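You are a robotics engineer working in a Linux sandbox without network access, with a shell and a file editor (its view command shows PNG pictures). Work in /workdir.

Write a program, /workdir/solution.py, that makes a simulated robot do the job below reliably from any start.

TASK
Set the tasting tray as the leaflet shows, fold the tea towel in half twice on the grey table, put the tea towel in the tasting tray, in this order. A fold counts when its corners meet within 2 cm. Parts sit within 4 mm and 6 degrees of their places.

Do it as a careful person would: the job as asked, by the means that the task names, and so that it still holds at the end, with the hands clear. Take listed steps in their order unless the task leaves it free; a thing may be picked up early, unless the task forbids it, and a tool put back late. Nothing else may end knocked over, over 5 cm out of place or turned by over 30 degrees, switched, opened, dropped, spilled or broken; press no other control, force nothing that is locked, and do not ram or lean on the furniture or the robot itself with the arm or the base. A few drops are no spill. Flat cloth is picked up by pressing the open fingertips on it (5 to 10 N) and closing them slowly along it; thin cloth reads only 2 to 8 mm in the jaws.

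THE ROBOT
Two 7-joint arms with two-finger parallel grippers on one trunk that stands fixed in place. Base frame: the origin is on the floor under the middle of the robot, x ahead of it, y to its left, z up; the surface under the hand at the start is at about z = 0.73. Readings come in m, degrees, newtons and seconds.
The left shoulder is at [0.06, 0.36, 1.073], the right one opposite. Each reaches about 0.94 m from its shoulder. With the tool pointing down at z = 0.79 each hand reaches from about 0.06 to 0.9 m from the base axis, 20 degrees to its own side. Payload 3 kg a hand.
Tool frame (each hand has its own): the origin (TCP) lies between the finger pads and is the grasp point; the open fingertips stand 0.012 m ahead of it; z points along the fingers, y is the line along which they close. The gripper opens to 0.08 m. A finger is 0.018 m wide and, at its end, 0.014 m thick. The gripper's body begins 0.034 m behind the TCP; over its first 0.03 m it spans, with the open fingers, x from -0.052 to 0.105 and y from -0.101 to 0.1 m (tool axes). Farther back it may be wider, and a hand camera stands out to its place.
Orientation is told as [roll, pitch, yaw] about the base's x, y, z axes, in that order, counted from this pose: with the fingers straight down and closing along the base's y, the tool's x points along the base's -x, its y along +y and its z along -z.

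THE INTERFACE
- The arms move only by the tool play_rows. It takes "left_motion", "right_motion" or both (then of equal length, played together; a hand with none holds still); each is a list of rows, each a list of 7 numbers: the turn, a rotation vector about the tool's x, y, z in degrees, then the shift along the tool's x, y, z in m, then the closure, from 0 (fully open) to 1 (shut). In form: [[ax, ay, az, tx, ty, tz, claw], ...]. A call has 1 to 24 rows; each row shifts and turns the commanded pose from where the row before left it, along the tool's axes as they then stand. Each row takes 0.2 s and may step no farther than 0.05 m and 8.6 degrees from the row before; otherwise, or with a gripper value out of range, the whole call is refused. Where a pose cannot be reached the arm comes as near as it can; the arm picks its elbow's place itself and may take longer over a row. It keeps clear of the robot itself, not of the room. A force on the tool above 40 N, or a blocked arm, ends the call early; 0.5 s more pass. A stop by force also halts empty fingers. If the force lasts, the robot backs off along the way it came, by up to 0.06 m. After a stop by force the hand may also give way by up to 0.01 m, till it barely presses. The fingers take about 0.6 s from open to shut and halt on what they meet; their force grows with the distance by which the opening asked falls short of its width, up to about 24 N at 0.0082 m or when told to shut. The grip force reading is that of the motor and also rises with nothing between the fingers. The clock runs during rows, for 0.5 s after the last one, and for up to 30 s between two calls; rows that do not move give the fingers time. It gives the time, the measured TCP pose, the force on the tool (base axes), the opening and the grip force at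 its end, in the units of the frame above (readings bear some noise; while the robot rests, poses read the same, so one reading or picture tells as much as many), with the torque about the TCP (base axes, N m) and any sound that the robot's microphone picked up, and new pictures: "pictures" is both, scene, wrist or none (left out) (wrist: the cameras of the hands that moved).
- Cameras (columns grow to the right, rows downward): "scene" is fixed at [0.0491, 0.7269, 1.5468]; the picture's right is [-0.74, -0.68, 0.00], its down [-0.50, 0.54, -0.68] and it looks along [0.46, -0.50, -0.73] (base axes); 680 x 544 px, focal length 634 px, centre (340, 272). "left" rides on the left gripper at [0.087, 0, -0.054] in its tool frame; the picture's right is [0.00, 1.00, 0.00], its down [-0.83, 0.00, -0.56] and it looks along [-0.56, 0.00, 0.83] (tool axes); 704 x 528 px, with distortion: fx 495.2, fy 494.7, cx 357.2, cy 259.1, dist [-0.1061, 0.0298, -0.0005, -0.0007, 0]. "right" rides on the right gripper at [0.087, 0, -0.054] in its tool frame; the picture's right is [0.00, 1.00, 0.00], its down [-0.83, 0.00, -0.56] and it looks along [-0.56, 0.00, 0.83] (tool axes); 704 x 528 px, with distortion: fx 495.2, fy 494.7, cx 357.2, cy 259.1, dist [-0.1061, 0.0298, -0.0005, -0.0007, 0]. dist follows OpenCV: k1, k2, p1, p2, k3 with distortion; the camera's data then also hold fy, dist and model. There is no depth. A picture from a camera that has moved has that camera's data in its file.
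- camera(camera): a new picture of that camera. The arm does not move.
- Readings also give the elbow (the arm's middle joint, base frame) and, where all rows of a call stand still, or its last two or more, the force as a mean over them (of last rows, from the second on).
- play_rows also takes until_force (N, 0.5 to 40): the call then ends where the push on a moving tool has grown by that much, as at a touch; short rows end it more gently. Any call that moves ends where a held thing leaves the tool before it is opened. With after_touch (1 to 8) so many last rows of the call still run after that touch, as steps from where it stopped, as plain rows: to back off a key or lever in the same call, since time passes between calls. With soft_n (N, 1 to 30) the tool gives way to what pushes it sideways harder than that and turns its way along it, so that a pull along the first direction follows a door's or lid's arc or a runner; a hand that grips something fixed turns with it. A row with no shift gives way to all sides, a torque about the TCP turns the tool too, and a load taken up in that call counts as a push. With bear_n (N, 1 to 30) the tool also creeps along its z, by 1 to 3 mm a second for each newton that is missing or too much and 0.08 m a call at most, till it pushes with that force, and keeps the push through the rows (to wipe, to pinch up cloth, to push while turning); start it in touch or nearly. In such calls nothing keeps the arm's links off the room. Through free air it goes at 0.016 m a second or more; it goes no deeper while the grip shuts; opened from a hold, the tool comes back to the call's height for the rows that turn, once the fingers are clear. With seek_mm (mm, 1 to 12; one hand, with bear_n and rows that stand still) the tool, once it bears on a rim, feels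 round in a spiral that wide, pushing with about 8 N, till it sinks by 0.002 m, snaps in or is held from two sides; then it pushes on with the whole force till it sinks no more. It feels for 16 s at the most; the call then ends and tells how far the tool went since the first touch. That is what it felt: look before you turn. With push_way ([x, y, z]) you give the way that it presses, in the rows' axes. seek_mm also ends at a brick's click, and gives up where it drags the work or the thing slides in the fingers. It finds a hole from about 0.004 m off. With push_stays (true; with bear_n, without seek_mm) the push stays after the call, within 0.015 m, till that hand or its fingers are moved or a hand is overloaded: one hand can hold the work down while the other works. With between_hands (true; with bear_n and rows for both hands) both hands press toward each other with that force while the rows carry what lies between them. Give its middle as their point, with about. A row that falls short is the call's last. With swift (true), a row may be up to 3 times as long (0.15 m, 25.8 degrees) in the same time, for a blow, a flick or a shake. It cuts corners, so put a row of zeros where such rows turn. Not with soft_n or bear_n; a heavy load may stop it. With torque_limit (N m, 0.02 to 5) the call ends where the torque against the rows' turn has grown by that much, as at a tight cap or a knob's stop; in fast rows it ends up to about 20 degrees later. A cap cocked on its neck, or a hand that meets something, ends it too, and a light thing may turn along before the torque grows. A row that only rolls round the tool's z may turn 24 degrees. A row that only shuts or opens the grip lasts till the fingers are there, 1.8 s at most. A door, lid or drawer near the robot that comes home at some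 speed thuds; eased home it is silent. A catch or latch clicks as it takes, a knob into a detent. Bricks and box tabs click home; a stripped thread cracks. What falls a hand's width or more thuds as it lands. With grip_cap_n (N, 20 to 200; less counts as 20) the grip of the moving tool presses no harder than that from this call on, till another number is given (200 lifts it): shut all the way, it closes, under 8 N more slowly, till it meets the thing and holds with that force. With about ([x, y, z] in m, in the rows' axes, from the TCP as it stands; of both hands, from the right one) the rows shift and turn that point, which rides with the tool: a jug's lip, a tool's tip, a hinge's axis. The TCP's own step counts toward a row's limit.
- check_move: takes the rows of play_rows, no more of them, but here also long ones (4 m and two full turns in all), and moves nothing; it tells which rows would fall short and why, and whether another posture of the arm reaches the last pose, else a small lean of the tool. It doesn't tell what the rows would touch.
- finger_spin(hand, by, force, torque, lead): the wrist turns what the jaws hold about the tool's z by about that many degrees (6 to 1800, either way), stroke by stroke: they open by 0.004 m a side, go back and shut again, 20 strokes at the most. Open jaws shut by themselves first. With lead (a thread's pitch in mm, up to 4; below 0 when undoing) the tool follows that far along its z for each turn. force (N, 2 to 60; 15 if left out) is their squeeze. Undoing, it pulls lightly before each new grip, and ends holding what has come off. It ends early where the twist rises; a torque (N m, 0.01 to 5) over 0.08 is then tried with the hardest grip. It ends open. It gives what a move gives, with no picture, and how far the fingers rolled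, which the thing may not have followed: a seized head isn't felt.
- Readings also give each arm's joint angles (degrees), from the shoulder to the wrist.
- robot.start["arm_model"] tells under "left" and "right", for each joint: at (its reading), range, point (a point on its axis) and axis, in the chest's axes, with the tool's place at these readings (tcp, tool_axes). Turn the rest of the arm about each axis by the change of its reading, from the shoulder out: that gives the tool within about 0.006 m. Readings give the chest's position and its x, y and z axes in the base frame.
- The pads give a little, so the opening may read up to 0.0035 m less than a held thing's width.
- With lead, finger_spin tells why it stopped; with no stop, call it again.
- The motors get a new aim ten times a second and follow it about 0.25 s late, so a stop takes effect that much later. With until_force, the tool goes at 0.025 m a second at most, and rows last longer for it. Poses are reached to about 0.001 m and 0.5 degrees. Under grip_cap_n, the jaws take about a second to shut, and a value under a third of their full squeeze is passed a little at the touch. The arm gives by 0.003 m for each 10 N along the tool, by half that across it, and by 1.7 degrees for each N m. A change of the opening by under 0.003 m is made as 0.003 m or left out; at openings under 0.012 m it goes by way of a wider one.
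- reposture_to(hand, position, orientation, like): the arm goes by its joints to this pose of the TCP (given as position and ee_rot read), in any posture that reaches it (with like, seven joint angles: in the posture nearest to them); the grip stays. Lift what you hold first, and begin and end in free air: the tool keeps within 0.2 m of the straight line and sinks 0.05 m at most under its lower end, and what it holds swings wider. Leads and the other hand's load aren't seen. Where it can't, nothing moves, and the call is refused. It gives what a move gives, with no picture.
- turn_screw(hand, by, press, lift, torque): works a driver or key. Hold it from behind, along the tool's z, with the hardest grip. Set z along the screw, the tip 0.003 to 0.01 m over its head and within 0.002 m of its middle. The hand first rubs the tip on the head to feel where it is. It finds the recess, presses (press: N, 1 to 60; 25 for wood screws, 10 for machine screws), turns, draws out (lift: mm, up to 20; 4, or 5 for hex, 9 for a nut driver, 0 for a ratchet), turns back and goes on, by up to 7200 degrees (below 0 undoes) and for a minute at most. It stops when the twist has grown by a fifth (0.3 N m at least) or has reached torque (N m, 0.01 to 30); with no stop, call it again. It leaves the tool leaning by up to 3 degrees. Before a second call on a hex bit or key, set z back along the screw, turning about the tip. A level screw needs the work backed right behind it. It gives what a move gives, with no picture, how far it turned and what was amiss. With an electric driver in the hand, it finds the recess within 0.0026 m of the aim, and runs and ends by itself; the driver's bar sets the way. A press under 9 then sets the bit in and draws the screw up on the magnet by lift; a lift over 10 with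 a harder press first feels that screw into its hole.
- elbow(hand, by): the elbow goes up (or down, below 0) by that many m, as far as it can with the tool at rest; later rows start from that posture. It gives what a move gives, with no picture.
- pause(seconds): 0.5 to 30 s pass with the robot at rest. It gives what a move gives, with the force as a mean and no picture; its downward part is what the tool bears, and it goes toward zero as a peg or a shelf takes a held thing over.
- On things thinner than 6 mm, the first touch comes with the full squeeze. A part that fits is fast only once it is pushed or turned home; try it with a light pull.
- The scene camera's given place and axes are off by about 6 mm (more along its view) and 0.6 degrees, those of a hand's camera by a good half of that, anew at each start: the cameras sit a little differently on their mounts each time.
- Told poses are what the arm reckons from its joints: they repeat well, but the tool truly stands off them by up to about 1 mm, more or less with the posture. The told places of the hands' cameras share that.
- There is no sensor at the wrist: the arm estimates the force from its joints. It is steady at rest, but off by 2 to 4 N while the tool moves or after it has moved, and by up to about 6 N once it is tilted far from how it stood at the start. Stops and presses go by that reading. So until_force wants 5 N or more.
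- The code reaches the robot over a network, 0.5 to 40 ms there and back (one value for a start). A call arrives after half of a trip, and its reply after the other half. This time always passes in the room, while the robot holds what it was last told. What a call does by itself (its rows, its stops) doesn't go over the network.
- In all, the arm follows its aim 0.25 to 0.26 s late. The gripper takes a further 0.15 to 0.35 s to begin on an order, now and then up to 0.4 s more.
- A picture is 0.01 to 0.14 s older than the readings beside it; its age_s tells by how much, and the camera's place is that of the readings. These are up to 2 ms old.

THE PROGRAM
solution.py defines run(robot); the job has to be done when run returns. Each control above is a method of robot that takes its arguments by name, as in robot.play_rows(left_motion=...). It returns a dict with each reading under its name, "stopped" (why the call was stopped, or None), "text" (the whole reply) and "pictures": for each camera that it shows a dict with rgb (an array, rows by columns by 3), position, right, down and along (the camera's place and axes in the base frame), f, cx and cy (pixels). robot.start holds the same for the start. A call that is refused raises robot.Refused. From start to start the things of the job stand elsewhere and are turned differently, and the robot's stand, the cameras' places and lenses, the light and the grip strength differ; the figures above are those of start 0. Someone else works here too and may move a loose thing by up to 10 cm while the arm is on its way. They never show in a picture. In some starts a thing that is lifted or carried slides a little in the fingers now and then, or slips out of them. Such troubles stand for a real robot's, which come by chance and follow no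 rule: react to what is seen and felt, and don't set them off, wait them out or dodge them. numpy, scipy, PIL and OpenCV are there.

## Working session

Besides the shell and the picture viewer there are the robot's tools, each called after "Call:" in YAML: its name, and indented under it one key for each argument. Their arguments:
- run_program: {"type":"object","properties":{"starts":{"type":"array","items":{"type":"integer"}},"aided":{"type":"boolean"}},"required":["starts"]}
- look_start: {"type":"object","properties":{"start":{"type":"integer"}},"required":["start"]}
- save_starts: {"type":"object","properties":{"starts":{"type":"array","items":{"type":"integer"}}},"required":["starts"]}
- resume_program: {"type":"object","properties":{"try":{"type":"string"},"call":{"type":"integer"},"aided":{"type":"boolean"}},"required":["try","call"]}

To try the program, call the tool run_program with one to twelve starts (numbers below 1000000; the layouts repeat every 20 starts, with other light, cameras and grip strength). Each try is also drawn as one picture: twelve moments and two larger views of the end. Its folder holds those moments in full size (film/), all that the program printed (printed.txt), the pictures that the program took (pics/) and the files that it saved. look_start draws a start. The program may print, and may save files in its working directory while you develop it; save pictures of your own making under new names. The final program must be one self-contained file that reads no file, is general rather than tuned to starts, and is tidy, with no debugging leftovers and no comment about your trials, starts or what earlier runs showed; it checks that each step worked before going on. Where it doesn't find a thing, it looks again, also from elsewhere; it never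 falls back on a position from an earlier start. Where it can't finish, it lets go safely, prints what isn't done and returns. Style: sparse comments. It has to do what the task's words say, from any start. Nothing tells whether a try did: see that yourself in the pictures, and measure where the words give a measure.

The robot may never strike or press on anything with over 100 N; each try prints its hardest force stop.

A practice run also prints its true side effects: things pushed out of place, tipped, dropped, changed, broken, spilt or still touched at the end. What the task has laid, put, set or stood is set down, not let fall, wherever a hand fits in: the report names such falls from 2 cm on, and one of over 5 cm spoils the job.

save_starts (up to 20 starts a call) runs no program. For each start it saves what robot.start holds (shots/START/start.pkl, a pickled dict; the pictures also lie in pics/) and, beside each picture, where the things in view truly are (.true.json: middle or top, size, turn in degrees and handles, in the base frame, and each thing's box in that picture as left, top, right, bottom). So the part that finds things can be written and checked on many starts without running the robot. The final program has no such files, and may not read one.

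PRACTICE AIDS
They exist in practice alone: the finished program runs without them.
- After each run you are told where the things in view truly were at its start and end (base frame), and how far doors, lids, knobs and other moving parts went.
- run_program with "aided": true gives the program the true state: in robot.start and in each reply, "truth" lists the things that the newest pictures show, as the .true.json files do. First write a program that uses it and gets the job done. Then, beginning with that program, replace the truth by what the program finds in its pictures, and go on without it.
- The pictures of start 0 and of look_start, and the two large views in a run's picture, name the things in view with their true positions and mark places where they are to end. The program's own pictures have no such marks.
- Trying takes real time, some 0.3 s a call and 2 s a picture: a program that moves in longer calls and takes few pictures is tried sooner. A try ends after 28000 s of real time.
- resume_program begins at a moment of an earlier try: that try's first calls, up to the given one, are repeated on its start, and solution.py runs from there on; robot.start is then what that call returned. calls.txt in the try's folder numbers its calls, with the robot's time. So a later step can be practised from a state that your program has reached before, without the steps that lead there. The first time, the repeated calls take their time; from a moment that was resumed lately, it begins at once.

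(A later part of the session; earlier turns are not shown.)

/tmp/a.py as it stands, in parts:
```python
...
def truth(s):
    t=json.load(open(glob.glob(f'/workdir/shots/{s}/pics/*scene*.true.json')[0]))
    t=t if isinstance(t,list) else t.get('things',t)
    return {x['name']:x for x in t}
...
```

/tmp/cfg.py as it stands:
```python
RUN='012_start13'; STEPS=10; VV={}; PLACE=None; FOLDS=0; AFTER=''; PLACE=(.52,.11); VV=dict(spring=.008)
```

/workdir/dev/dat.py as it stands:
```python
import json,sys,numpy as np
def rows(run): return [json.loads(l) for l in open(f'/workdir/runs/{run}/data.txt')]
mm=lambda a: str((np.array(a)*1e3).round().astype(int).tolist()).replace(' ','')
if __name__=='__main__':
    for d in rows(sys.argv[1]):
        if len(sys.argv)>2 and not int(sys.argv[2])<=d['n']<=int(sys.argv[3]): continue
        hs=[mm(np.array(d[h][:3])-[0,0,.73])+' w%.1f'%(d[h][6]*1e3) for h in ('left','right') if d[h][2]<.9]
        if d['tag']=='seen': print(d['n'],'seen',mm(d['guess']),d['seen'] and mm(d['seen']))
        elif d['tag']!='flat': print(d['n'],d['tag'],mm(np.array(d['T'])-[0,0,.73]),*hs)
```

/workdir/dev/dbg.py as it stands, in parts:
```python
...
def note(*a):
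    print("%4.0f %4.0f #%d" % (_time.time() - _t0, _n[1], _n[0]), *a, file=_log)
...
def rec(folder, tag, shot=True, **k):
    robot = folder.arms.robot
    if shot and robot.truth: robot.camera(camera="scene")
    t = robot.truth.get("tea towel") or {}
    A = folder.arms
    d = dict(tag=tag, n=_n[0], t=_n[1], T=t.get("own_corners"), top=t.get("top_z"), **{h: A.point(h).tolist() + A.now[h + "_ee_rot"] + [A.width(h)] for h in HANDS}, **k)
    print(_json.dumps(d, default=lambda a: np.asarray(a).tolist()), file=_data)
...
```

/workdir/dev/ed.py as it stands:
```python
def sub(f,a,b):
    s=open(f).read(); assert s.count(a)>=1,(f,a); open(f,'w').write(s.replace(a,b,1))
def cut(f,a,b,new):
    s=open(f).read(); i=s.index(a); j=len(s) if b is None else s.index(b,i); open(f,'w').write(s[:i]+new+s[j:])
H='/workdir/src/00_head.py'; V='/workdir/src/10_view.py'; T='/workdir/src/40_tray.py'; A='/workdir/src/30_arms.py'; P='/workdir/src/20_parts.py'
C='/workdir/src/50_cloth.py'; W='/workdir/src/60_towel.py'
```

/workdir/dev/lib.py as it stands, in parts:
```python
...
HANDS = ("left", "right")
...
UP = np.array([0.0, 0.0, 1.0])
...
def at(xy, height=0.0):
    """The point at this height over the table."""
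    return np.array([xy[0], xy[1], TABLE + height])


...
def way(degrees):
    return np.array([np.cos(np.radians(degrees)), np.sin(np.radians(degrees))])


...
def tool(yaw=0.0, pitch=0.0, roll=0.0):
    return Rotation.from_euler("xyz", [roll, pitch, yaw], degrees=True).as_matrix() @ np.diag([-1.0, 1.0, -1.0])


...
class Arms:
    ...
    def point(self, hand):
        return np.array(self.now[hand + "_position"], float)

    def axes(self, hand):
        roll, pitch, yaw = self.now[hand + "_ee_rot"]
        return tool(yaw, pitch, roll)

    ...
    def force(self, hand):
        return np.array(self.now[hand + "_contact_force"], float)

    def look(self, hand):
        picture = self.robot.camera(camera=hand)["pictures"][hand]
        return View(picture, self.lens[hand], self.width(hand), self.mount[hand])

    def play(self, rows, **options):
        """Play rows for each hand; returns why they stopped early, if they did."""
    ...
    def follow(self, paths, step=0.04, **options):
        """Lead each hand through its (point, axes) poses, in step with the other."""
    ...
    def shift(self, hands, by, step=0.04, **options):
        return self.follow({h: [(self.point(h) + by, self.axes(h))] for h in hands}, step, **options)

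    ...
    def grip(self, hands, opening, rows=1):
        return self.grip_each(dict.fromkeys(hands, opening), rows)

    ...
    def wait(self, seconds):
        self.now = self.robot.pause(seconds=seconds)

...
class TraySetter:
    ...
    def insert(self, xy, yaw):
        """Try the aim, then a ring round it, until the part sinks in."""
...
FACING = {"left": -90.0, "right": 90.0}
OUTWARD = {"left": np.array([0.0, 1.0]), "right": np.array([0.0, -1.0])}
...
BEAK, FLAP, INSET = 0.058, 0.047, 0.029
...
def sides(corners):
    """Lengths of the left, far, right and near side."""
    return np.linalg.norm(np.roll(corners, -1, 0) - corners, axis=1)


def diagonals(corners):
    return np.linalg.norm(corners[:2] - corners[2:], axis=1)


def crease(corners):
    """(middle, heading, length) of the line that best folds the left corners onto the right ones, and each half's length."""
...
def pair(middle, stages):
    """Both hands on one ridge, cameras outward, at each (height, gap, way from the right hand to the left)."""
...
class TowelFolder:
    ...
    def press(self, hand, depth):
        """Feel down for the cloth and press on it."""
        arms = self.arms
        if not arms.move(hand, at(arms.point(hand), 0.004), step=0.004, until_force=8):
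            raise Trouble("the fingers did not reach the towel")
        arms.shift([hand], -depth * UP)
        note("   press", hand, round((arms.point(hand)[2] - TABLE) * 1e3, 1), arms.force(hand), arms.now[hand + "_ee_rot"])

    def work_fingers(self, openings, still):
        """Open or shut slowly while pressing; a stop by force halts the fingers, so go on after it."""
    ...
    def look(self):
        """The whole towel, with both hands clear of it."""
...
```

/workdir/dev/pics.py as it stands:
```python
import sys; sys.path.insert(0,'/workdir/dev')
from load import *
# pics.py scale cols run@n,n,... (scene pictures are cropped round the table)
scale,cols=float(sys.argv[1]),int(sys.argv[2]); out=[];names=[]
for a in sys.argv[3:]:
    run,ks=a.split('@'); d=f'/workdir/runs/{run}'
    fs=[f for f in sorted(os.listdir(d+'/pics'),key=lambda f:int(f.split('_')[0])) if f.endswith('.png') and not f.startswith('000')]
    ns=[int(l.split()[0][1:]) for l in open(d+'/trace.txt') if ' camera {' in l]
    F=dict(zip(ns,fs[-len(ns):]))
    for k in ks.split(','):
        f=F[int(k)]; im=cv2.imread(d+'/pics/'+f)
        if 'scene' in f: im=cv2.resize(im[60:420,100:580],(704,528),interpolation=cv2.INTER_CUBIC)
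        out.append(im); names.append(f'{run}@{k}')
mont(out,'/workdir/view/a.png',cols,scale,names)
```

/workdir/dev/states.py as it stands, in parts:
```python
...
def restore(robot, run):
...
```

```bash
cd /workdir
cat > dev/xq.py <<'E'
def run(robot):
    b = restore(robot, RUN); f = TowelFolder(b); A = f.arms
    def true():
        A.robot.camera(camera="scene"); return np.array(A.robot.truth["tea towel"]["own_corners"])[:, :2]
    def tq(h): return np.array(A.now[h + "_torque"]) @ A.axes(h)
    first = True
    for depth, roll in TRIALS:
        c = true()[[1, 0, 3, 2]]
        middle, turn, width, half = crease(c); gap = width - 2 * INSET
        A.opening = dict.fromkeys(HANDS, 0.05)
        def poses(z): return {h: [(p, a @ Rotation.from_euler("x", roll, degrees=True).as_matrix())] for h, [(p, a)] in pair(middle, [(z, gap, turn)]).items()}
        if first:
            A.follow({hand: [(at(A.point(hand), 0.3), tool(FACING[hand] - 45))] for hand in HANDS}, 0.048)
            A.follow({hand: [(p + np.r_[0.12 * OUTWARD[hand], 0.05], axes), (p, axes), (at(p, 0.07), axes)] for hand, [(p, axes)] in pair(middle, [(0.2, gap, turn)]).items()})
            first = False
        A.follow(poses(0.04), 0.02); A.follow(poses(0.025), 0.01)
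        info = []
        for h in HANDS:
            t0, f0 = tq(h), A.force(h)[2]
            f.press(h, depth)
            info.append("%s F%.1f T%.2f" % (h[0], A.force(h)[2] - f0, (tq(h) - t0)[0]))
        f.work_fingers(dict.fromkeys(HANDS, 0.0), dict.fromkeys(HANDS, (0, 0)))
        d = (true()[[1, 0, 3, 2]] - c) @ way(turn + 90) * 1e3
        note("TRIAL", depth, roll, *info, "near %.0f %.0f far %.0f %.0f" % (-d[0], d[3], -d[1], d[2]), [A.width(h) for h in HANDS])
        f.work_fingers(dict.fromkeys(HANDS, 0.062), dict.fromkeys(HANDS, (0, 0)))
        A.shift(HANDS, 0.025 * UP, 0.01)
        rec(f, "after")
E
./rx dev/xq.py "RUN='012_start13'; TRIALS=[(.0025,0),(.005,0),(.008,0),(.005,.6),(.005,-.6),(.008,.6),(.008,-.6),(.0025,.6),(.0025,-.6)]"
```

```text
(no output)
```

Call:
resume_program:
  try: "070_start13"
  call: 66
  aided: true

```text
start 13: the program ran to its end; ended at 276 s after 132 calls; force stops 19, the hardest at 59 N; side effects: none; picture: runs/071_start13/film.png
truly, at the start (base frame, m): tasting cup middle [0.458, -0.245, 0.763], turned -105.0 degrees; infuser basket middle [0.634, -0.314, 0.757], turned -176.0 degrees; cup lid middle [0.48, -0.127, 0.743], turned 46.0 degrees; sand timer middle [0.566, -0.193, 0.772], turned -79.0 degrees; leaf caddy middle [0.663, -0.226, 0.753], turned -167.0 degrees; caddy lid middle [0.694, -0.091, 0.742], turned 133.0 degrees; tea towel middle [0.547, 0.088, 0.75], its own corners [[0.422, 0.097, 0.731], [0.505, 0.045, 0.731], [0.7, 0.125, 0.731], [0.571, 0.022, 0.735]], 19% lying open; grey table top [0.68, -0.135, 0.73], turned -90.0 degrees; tasting tray top [0.643, -0.465, 0.736], turned -90.0 degrees; tasting tray middle [0.595, -0.465, 0.744], turned -90.0 degrees
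truly, at the end (base frame, m): tasting cup middle [0.458, -0.399, 0.769], turned -105.0 degrees; infuser basket middle [0.538, -0.031, 0.757], turned 3.0 degrees; cup lid middle [0.48, -0.127, 0.743], turned 46.0 degrees; sand timer middle [0.566, -0.193, 0.772], turned -79.0 degrees; leaf caddy middle [0.663, -0.226, 0.753], turned -167.0 degrees; tea towel middle [0.549, 0.082, 0.745], its own corners [[0.416, 0.09, 0.731], [0.496, 0.033, 0.731], [0.689, 0.138, 0.742], [0.573, 0.019, 0.742]], 21% lying open; tasting tray leaflet middle [0.874, -0.135, 0.863], turned -90.0 degrees
```

```bash
cd /workdir && grep "TRIAL\|halted\|TROUB" runs/071_start13/log.txt; python3 dev/dat.py 071_start13 | cut -c1-75; cat runs/071_start13/printed.txt | tail -3
```

```text
 113  128 #16 TRIAL 0.0025 0 l F6.0 T-0.33 r F5.3 T0.15 near -0 -7 far -2 -17 [0.0074, 0.0573]
 156  152 #30 TRIAL 0.005 0 l F13.6 T-0.16 r F9.2 T0.04 near -0 -6 far -0 -9 [0.0074, 0.0]
 191  170 #44 TRIAL 0.008 0 l F19.8 T-0.80 r F0.8 T0.10 near 1 -4 far -0 -15 [0.0044, 0.0]
 230  188 #58 TRIAL 0.005 0.6 l F13.2 T-0.37 r F4.4 T0.32 near 0 -1 far 0 -13 [0.007, 0.0]
 268  205 #72 TRIAL 0.005 -0.6 l F12.6 T-0.36 r F3.2 T0.17 near -0 -0 far -0 -4 [0.0026, 0.0]
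 296  219 #86 TRIAL 0.008 0.6 l F17.1 T-0.65 r F3.9 T-0.05 near -0 -4 far -0 -5 [0.0026, 0.0]
 327  236 #100 TRIAL 0.008 -0.6 l F21.4 T-0.49 r F4.2 T-0.03 near -0 -4 far -0 -7 [0.0026, 0.0]
 361  254 #114 TRIAL 0.0025 0.6 l F2.2 T-0.24 r F1.1 T-0.13 near -0 -3 far -0 -6 [0.0026, 0.0]
 389  268 #128 TRIAL 0.0025 -0.6 l F6.3 T-0.25 r F6.9 T0.01 near -0 -2 far -0 -4 [0.0026, 0.0]
20 after [[416,92,1],[501,41,1],[697,131,1],[571,25,11]] [531,168,42] w61.8
34 after [[416,92,1],[500,38,1],[693,137,1],[573,22,13]] [530,165,43] w61.4
48 after [[415,90,1],[498,36,1],[688,140,8],[574,19,12]] [526,161,43] w62.2
62 after [[414,89,1],[498,36,1],[687,140,10],[572,19,13]] [523,161,44] w62.
76 after [[415,90,1],[497,34,1],[688,136,18],[575,16,9]] [521,156,45] w61.4
90 after [[416,90,1],[496,33,1],[689,135,19],[575,15,9]] [519,152,45] w61.4
104 after [[416,90,1],[496,33,1],[689,136,16],[573,16,11]] [519,152,45] w61
118 after [[416,90,1],[496,33,1],[689,137,14],[573,18,12]] [518,151,45] w61
132 after [[416,90,1],[496,33,1],[689,138,12],[573,19,12]] [516,150,45] w61
```

```bash
cd /workdir; sed -n '283,287p' runs/070_start13/calls.txt; grep -n "^#6[4-7] " runs/070_start13/trace.txt | cut -c1-50
```

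```text
283 407.1 s play_rows
284 410.1 s play_rows
285 410.1 s camera
286 414.5 s play_rows
287 418.6 s play_rows
64:#64 407.1 play_rows R[12 [ 336.1   29.6 -287.7]
65:#65 410.1 play_rows L[12 [-141.9  -38.4 -363.7]
66:#66 410.1 camera {'camera': 'left'} 
67:#67 414.5 play_rows L[17 [-22.8   9.7 122.6] c0
```

Call:
resume_program:
  try: "070_start13"
  call: 285
  aided: true

```text
start 13: the program ran to its end; ended at 602 s after 130 calls; force stops 0; side effects: none; picture: runs/072_start13/film.png
truly, at the start (base frame, m): tasting cup middle [0.458, -0.245, 0.763], turned -105.0 degrees; infuser basket middle [0.634, -0.314, 0.757], turned -176.0 degrees; cup lid middle [0.48, -0.127, 0.743], turned 46.0 degrees; sand timer middle [0.566, -0.193, 0.772], turned -79.0 degrees; leaf caddy middle [0.663, -0.226, 0.753], turned -167.0 degrees; caddy lid middle [0.694, -0.091, 0.742], turned 133.0 degrees; tea towel middle [0.547, 0.088, 0.75], its own corners [[0.422, 0.097, 0.731], [0.505, 0.045, 0.731], [0.7, 0.125, 0.731], [0.571, 0.022, 0.735]], 19% lying open; grey table top [0.68, -0.135, 0.73], turned -90.0 degrees; tasting tray top [0.643, -0.465, 0.736], turned -90.0 degrees; tasting tray middle [0.595, -0.465, 0.744], turned -90.0 degrees
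truly, at the end (base frame, m): cup lid middle [0.458, -0.4, 0.821], turned 46.0 degrees; sand timer middle [0.458, -0.474, 0.778], turned -159.0 degrees; leaf caddy middle [0.457, -0.537, 0.759], turned 142.0 degrees; caddy lid middle [0.457, -0.537, 0.787], turned -158.0 degrees; tea towel middle [0.556, 0.016, 0.733], its own corners [[0.7, 0.212, 0.734], [0.406, 0.198, 0.731], [0.403, -0.161, 0.731], [0.695, -0.182, 0.731]], 85% lying open; grey table top [0.68, -0.135, 0.73], turned -90.0 degrees; tasting tray leaflet middle [0.874, -0.135, 0.863], turned -90.0 degrees
```

```bash
cd /workdir && grep "TRIAL\|halted\|TROUB" runs/072_start13/log.txt; python3 dev/dat.py 072_start13 | cut -c1-65; cat runs/072_start13/printed.txt | tail -3
```

```text
 155  427 #14 TRIAL 0.0025 0 l F5.8 T0.20 r F6.0 T0.05 near 25 30 far 15 12 [0.0022, 0.0022]
 184  442 #28 TRIAL 0.005 0 l F9.0 T0.07 r F10.0 T0.04 near 5 5 far 12 8 [0.0022, 0.0022]
 228  466 #42 TRIAL 0.008 0 l F13.6 T-0.34 r F21.5 T0.34 near 4 -1 far 24 22 [0.0022, 0.0081]
 251  482 #56 TRIAL 0.005 0.6 l F7.2 T-0.41 r F13.1 T0.03 near 3 14 far 4 0 [0.0022, 0.0022]
 276  500 #70 TRIAL 0.005 -0.6 l F8.3 T0.25 r F8.6 T0.15 near 4 -1 far -2 -1 [0.0022, 0.0026]
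 315  529 #84 TRIAL 0.008 0.6 l F14.1 T-0.09 r F23.0 T0.18 near 0 8 far 4 0 [0.0022, 0.0067]
 349  548 #98 TRIAL 0.008 -0.6 l F16.2 T0.31 r F19.9 T0.79 near -0 0 far 1 0 [0.0022, 0.003]
 383  569 #112 TRIAL 0.0025 0.6 l F3.8 T-0.04 r F5.3 T0.19 near -0 0 far 1 -1 [0.0022, 0.0022]
 421  597 #126 TRIAL 0.0025 -0.6 l F5.4 T0.27 r F5.1 T0.28 near -0 3 far -2 -0 [0.0022, 0.0022]
18 after [[686,248,4],[394,214,1],[408,-184,2],[697,-191,1]] [675
32 after [[685,241,4],[394,209,1],[404,-179,1],[694,-194,1]] [665
46 after [[700,217,4],[405,205,1],[414,-179,1],[706,-177,1]] [662
60 after [[700,213,4],[405,202,1],[409,-170,3],[698,-178,1]] [676
74 after [[696,215,4],[402,197,1],[409,-171,3],[698,-179,1]] [671
88 after [[699,211,4],[404,197,1],[404,-164,2],[696,-180,1]] [669
102 after [[700,210,4],[405,197,1],[404,-164,2],[696,-180,1]] [67
116 after [[700,210,4],[407,199,1],[404,-164,2],[696,-181,1]] [67
130 after [[700,212,4],[406,198,1],[403,-161,1],[695,-182,1]] [66
```

```bash
cd /workdir && python3 - <<'E'
import sys; sys.path.insert(0,'dev')
from ed import *
f='dev/xq.py'
sub(f,"for depth, roll in TRIALS:","for depth, roll, rows, dy in TRIALS:")
sub(f,"gap = width - 2 * INSET","gap = width - 2 * INSET; middle = middle + [0, dy]")
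sub(f,"        f.work_fingers(dict.fromkeys(HANDS, 0.0), dict.fromkeys(HANDS, (0, 0)))\n","""        def creep(a, b):
            A.play({h: [[0, 0, 0, 0, 0, .00005 * (-1) ** k, float(1 - w / .08)] for k, w in enumerate(np.linspace(a, b, rows + 1)[1:])] for h in HANDS})
            note("w", [A.width(h) for h in HANDS], [A.force(h)[2] for h in HANDS]); A.grip(HANDS, b)
        creep(.05, 0)
""")
sub(f,"depth, roll, *info","depth, roll, rows, *info")
sub(f,"        f.work_fingers(dict.fromkeys(HANDS, 0.062), dict.fromkeys(HANDS, (0, 0)))\n","        for h in HANDS: A.look(h)\n        creep(0, .06)\n")
E
./rx dev/xq.py "RUN='012_start13'; TRIALS=[(.005,0,16,0),(.0025,0,16,.07),(.005,0,16,-.07),(.0075,0,16,0)]"
```

```text
(no output)
```

Call:
resume_program:
  try: "070_start13"
  call: 285
  aided: true

```text
start 13: the program ran to its end; ended at 515 s after 68 calls; force stops 0; side effects: none; picture: runs/073_start13/film.png
truly, at the start (base frame, m): tasting cup middle [0.458, -0.245, 0.763], turned -105.0 degrees; infuser basket middle [0.634, -0.314, 0.757], turned -176.0 degrees; cup lid middle [0.48, -0.127, 0.743], turned 46.0 degrees; sand timer middle [0.566, -0.193, 0.772], turned -79.0 degrees; leaf caddy middle [0.663, -0.226, 0.753], turned -167.0 degrees; caddy lid middle [0.694, -0.091, 0.742], turned 133.0 degrees; tea towel middle [0.547, 0.088, 0.75], its own corners [[0.422, 0.097, 0.731], [0.505, 0.045, 0.731], [0.7, 0.125, 0.731], [0.571, 0.022, 0.735]], 19% lying open; grey table top [0.68, -0.135, 0.73], turned -90.0 degrees; tasting tray top [0.643, -0.465, 0.736], turned -90.0 degrees; tasting tray middle [0.595, -0.465, 0.744], turned -90.0 degrees
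truly, at the end (base frame, m): infuser basket middle [0.458, -0.399, 0.787], turned -175.0 degrees; cup lid middle [0.458, -0.4, 0.821], turned 46.0 degrees; sand timer middle [0.458, -0.474, 0.778], turned -159.0 degrees; leaf caddy middle [0.457, -0.537, 0.759], turned 142.0 degrees; caddy lid middle [0.457, -0.537, 0.787], turned -158.0 degrees; tea towel middle [0.553, 0.027, 0.734], its own corners [[0.704, 0.209, 0.733], [0.41, 0.21, 0.731], [0.402, -0.151, 0.732], [0.694, -0.159, 0.731]], 83% lying open; tasting tray leaflet middle [0.874, -0.135, 0.863], turned -90.0 degrees
```

```bash
cd /workdir && grep "TRIAL\|halted\|TROUB\| w " runs/073_start13/log.txt; python3 dev/dat.py 073_start13 | cut -c1-65; cat runs/073_start13/printed.txt | tail -3; ./see 073_start13 8 4 >/dev/null
```

```text
  32  436 #12 w [0.0033, 0.0022] [2.2, 11.3]
  34  436 #14 TRIAL 0.005 0 16 l F10.0 T0.11 r F10.7 T-0.06 near 20 33 far 37 25 [0.0033, 0.0022]
  44  441 #17 w [0.0603, 0.0585] [0.1, 11.9]
  73  457 #28 w [0.0022, 0.003] [3.6, 6.8]
  76  457 #30 TRIAL 0.0025 0 16 l F6.7 T-0.11 r F6.7 T0.05 near 19 -1 far 32 7 [0.0022, 0.003]
 102  472 #33 w [0.0603, 0.0588] [-0.4, 6.1]
 128  487 #44 w [0.0026, 0.0022] [-0.9, 12.3]
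 130  487 #46 TRIAL 0.005 0 16 l F9.4 T0.14 r F14.4 T-0.08 near -0 23 far -0 24 [0.0026, 0.0022]
 138  492 #49 w [0.0603, 0.0596] [1.6, 14.4]
 163  507 #60 w [0.0022, 0.0022] [2.1, 19.4]
 165  508 #62 TRIAL 0.0075 0 16 l F14.6 T0.04 r F20.9 T-0.03 near 17 22 far -7 17 [0.0022, 0.0022]
 176  513 #65 w [0.0599, 0.0588] [1.6, 16.8]
20 after [[705,219,4],[411,220,1],[402,-175,1],[690,-187,1]] [674
36 after [[709,202,3],[418,227,1],[403,-176,2],[695,-180,1]] [668
52 after [[710,202,3],[418,227,1],[407,-172,3],[695,-176,1]] [675
68 after [[704,209,3],[410,210,1],[402,-151,2],[694,-159,1]] [676
```

View /workdir/view/a.png

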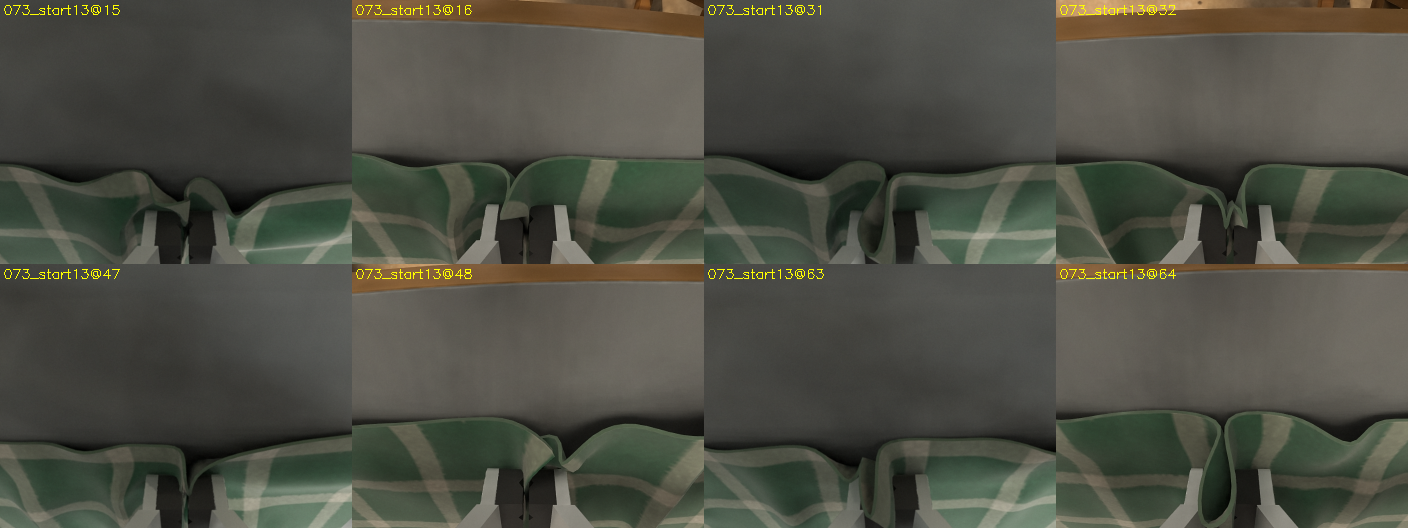

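```bash
cd /workdir
cat > dev/xq.py <<'E'
def run(robot):
    b = restore(robot, RUN); f = TowelFolder(b); A = f.arms
    def true():
        A.robot.camera(camera="scene"); return np.array(A.robot.truth["tea towel"]["own_corners"])[[1, 0, 3, 2]]
    def creep(a, b, rows):
        A.play({h: [[0, 0, 0, 0, 0, .00005 * (-1) ** k, float(1 - w / .08)] for k, w in enumerate(np.linspace(a, b, rows + 1)[1:])] for h in HANDS}); A.grip(HANDS, b)
    first = True
    for inset, opening, depth, rows, dy in TRIALS:
        c = true()[:, :2]
        middle, turn, width, half = crease(c); gap = width - 2 * inset; middle = middle + [0, dy]
        A.opening = dict.fromkeys(HANDS, opening)
        A.follow({hand: [(at(A.point(hand), 0.3), tool(FACING[hand] - 45))] for hand in HANDS}, 0.048)
        A.follow({hand: [(p + np.r_[0.12 * OUTWARD[hand], 0.05], axes), (p, axes), (at(p, 0.07), axes)] for hand, [(p, axes)] in pair(middle, [(0.2, gap, turn)]).items()})
        A.follow(pair(middle, [(.04, gap, turn)]), 0.02); A.follow(pair(middle, [(.025, gap, turn)]), 0.01)
        for h in HANDS: f.press(h, depth)
        creep(opening, 0, rows)
        for h in HANDS: A.look(h)
        A.follow(pair(middle, [(half + .05, gap, turn)]), 0.02); A.wait(1)
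        for h in HANDS: A.look(h)
        t = true(); u = np.r_[way(turn), 0]
        note("TRIAL", inset, opening, depth, rows, dy, "near side %.0f up %.0f | far side %.0f up %.0f" % tuple(1e3 * v for d in (t[0] - t[3], t[1] - t[2]) for v in (d @ u, d[2])), [A.width(h) for h in HANDS], (sides(c) * 1e3).round(), (diagonals(c) * 1e3).round())
        A.follow(pair(middle, [(.03, gap, turn)]), 0.02) if len(TRIALS) > 1 else 0
E
./rx dev/xq.py "RUN='012_start13'; TRIALS=[(.007,.045,.004,12,0)]"
```

```text
(no output)
```

Call:
resume_program:
  try: "070_start13"
  call: 285
  aided: true

```text
start 13: the program ran to its end; ended at 437 s after 20 calls; force stops 0; side effects: tea towel is still touched; picture: runs/074_start13/film.png
truly, at the start (base frame, m): tasting cup middle [0.458, -0.245, 0.763], turned -105.0 degrees; infuser basket middle [0.634, -0.314, 0.757], turned -176.0 degrees; cup lid middle [0.48, -0.127, 0.743], turned 46.0 degrees; sand timer middle [0.566, -0.193, 0.772], turned -79.0 degrees; leaf caddy middle [0.663, -0.226, 0.753], turned -167.0 degrees; caddy lid middle [0.694, -0.091, 0.742], turned 133.0 degrees; tea towel middle [0.547, 0.088, 0.75], its own corners [[0.422, 0.097, 0.731], [0.505, 0.045, 0.731], [0.7, 0.125, 0.731], [0.571, 0.022, 0.735]], 19% lying open; grey table top [0.68, -0.135, 0.73], turned -90.0 degrees; tasting tray top [0.643, -0.465, 0.736], turned -90.0 degrees; tasting tray middle [0.595, -0.465, 0.744], turned -90.0 degrees
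truly, at the end (base frame, m): tea towel middle [0.556, 0.024, 0.883], its own corners [[0.706, 0.03, 0.779], [0.415, 0.015, 0.779], [0.41, 0.013, 0.776], [0.701, 0.026, 0.778]], 6% lying open; grey table top [0.68, -0.135, 0.73], turned -90.0 degrees; tasting tray leaflet middle [0.874, -0.135, 0.863], turned -90.0 degrees
```

```bash
cd /workdir && ./rx dev/xq.py "RUN='012_start13'; TRIALS=[(.007,.045,.004,12,.004)]"
```

```text
(no output)
```

Call:
resume_program:
  try: "070_start13"
  call: 285
  aided: true

```text
start 13: the program ran to its end; ended at 436 s after 20 calls; force stops 0; side effects: tea towel is still touched; picture: runs/075_start13/film.png
truly, at the start (base frame, m): tasting cup middle [0.458, -0.245, 0.763], turned -105.0 degrees; infuser basket middle [0.634, -0.314, 0.757], turned -176.0 degrees; cup lid middle [0.48, -0.127, 0.743], turned 46.0 degrees; sand timer middle [0.566, -0.193, 0.772], turned -79.0 degrees; leaf caddy middle [0.663, -0.226, 0.753], turned -167.0 degrees; caddy lid middle [0.694, -0.091, 0.742], turned 133.0 degrees; tea towel middle [0.547, 0.088, 0.75], its own corners [[0.422, 0.097, 0.731], [0.505, 0.045, 0.731], [0.7, 0.125, 0.731], [0.571, 0.022, 0.735]], 19% lying open; grey table top [0.68, -0.135, 0.73], turned -90.0 degrees; tasting tray top [0.643, -0.465, 0.736], turned -90.0 degrees; tasting tray middle [0.595, -0.465, 0.744], turned -90.0 degrees
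truly, at the end (base frame, m): tea towel middle [0.555, 0.028, 0.886], its own corners [[0.703, 0.037, 0.779], [0.412, 0.021, 0.783], [0.408, 0.02, 0.78], [0.699, 0.034, 0.779]], 6% lying open; grey table top [0.68, -0.135, 0.73], turned -90.0 degrees; tasting tray leaflet middle [0.874, -0.135, 0.863], turned -90.0 degrees
```

```bash
cd /workdir && ./rx dev/xq.py "RUN='012_start13'; TRIALS=[(.007,.045,.004,12,-.004)]"
```

```text
(no output)
```

Call:
resume_program:
  try: "070_start13"
  call: 285
  aided: true

```text
start 13: the program ran to its end; ended at 435 s after 20 calls; force stops 0; side effects: tea towel is still touched; picture: runs/076_start13/film.png
truly, at the start (base frame, m): tasting cup middle [0.458, -0.245, 0.763], turned -105.0 degrees; infuser basket middle [0.634, -0.314, 0.757], turned -176.0 degrees; cup lid middle [0.48, -0.127, 0.743], turned 46.0 degrees; sand timer middle [0.566, -0.193, 0.772], turned -79.0 degrees; leaf caddy middle [0.663, -0.226, 0.753], turned -167.0 degrees; caddy lid middle [0.694, -0.091, 0.742], turned 133.0 degrees; tea towel middle [0.547, 0.088, 0.75], its own corners [[0.422, 0.097, 0.731], [0.505, 0.045, 0.731], [0.7, 0.125, 0.731], [0.571, 0.022, 0.735]], 19% lying open; grey table top [0.68, -0.135, 0.73], turned -90.0 degrees; tasting tray top [0.643, -0.465, 0.736], turned -90.0 degrees; tasting tray middle [0.595, -0.465, 0.744], turned -90.0 degrees
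truly, at the end (base frame, m): tea towel middle [0.556, 0.02, 0.886], its own corners [[0.703, 0.027, 0.778], [0.413, 0.013, 0.783], [0.408, 0.012, 0.78], [0.698, 0.023, 0.779]], 6% lying open; grey table top [0.68, -0.135, 0.73], turned -90.0 degrees; tasting tray leaflet middle [0.874, -0.135, 0.863], turned -90.0 degrees
```

```bash
cd /workdir && grep -h "TRIAL\|halted\|TROUB" runs/07[456]_start13/log.txt; a=""; for r in 074 075 076; do a="$a ${r}_start13@$(grep " camera {" runs/${r}_start13/trace.txt | grep -v scene | cut -d' ' -f1 | tr -d '#' | tail -4 | paste -sd,)"; done; python3 dev/pics.py .45 4 $a
```

```text
  34  437 #20 TRIAL 0.007 0.045 0.004 12 0 near side 5 up 3 | far side 5 up 1 [0.0022, 0.0022] [294. 445. 293. 442.] [532. 533.]
  35  436 #20 TRIAL 0.007 0.045 0.004 12 0.004 near side 4 up 3 | far side 4 up 0 [0.0022, 0.0022] [294. 445. 293. 442.] [532. 533.]
  36  435 #20 TRIAL 0.007 0.045 0.004 12 -0.004 near side 5 up 3 | far side 5 up -1 [0.0022, 0.0022] [294. 445. 293. 442.] [532. 533.]
```

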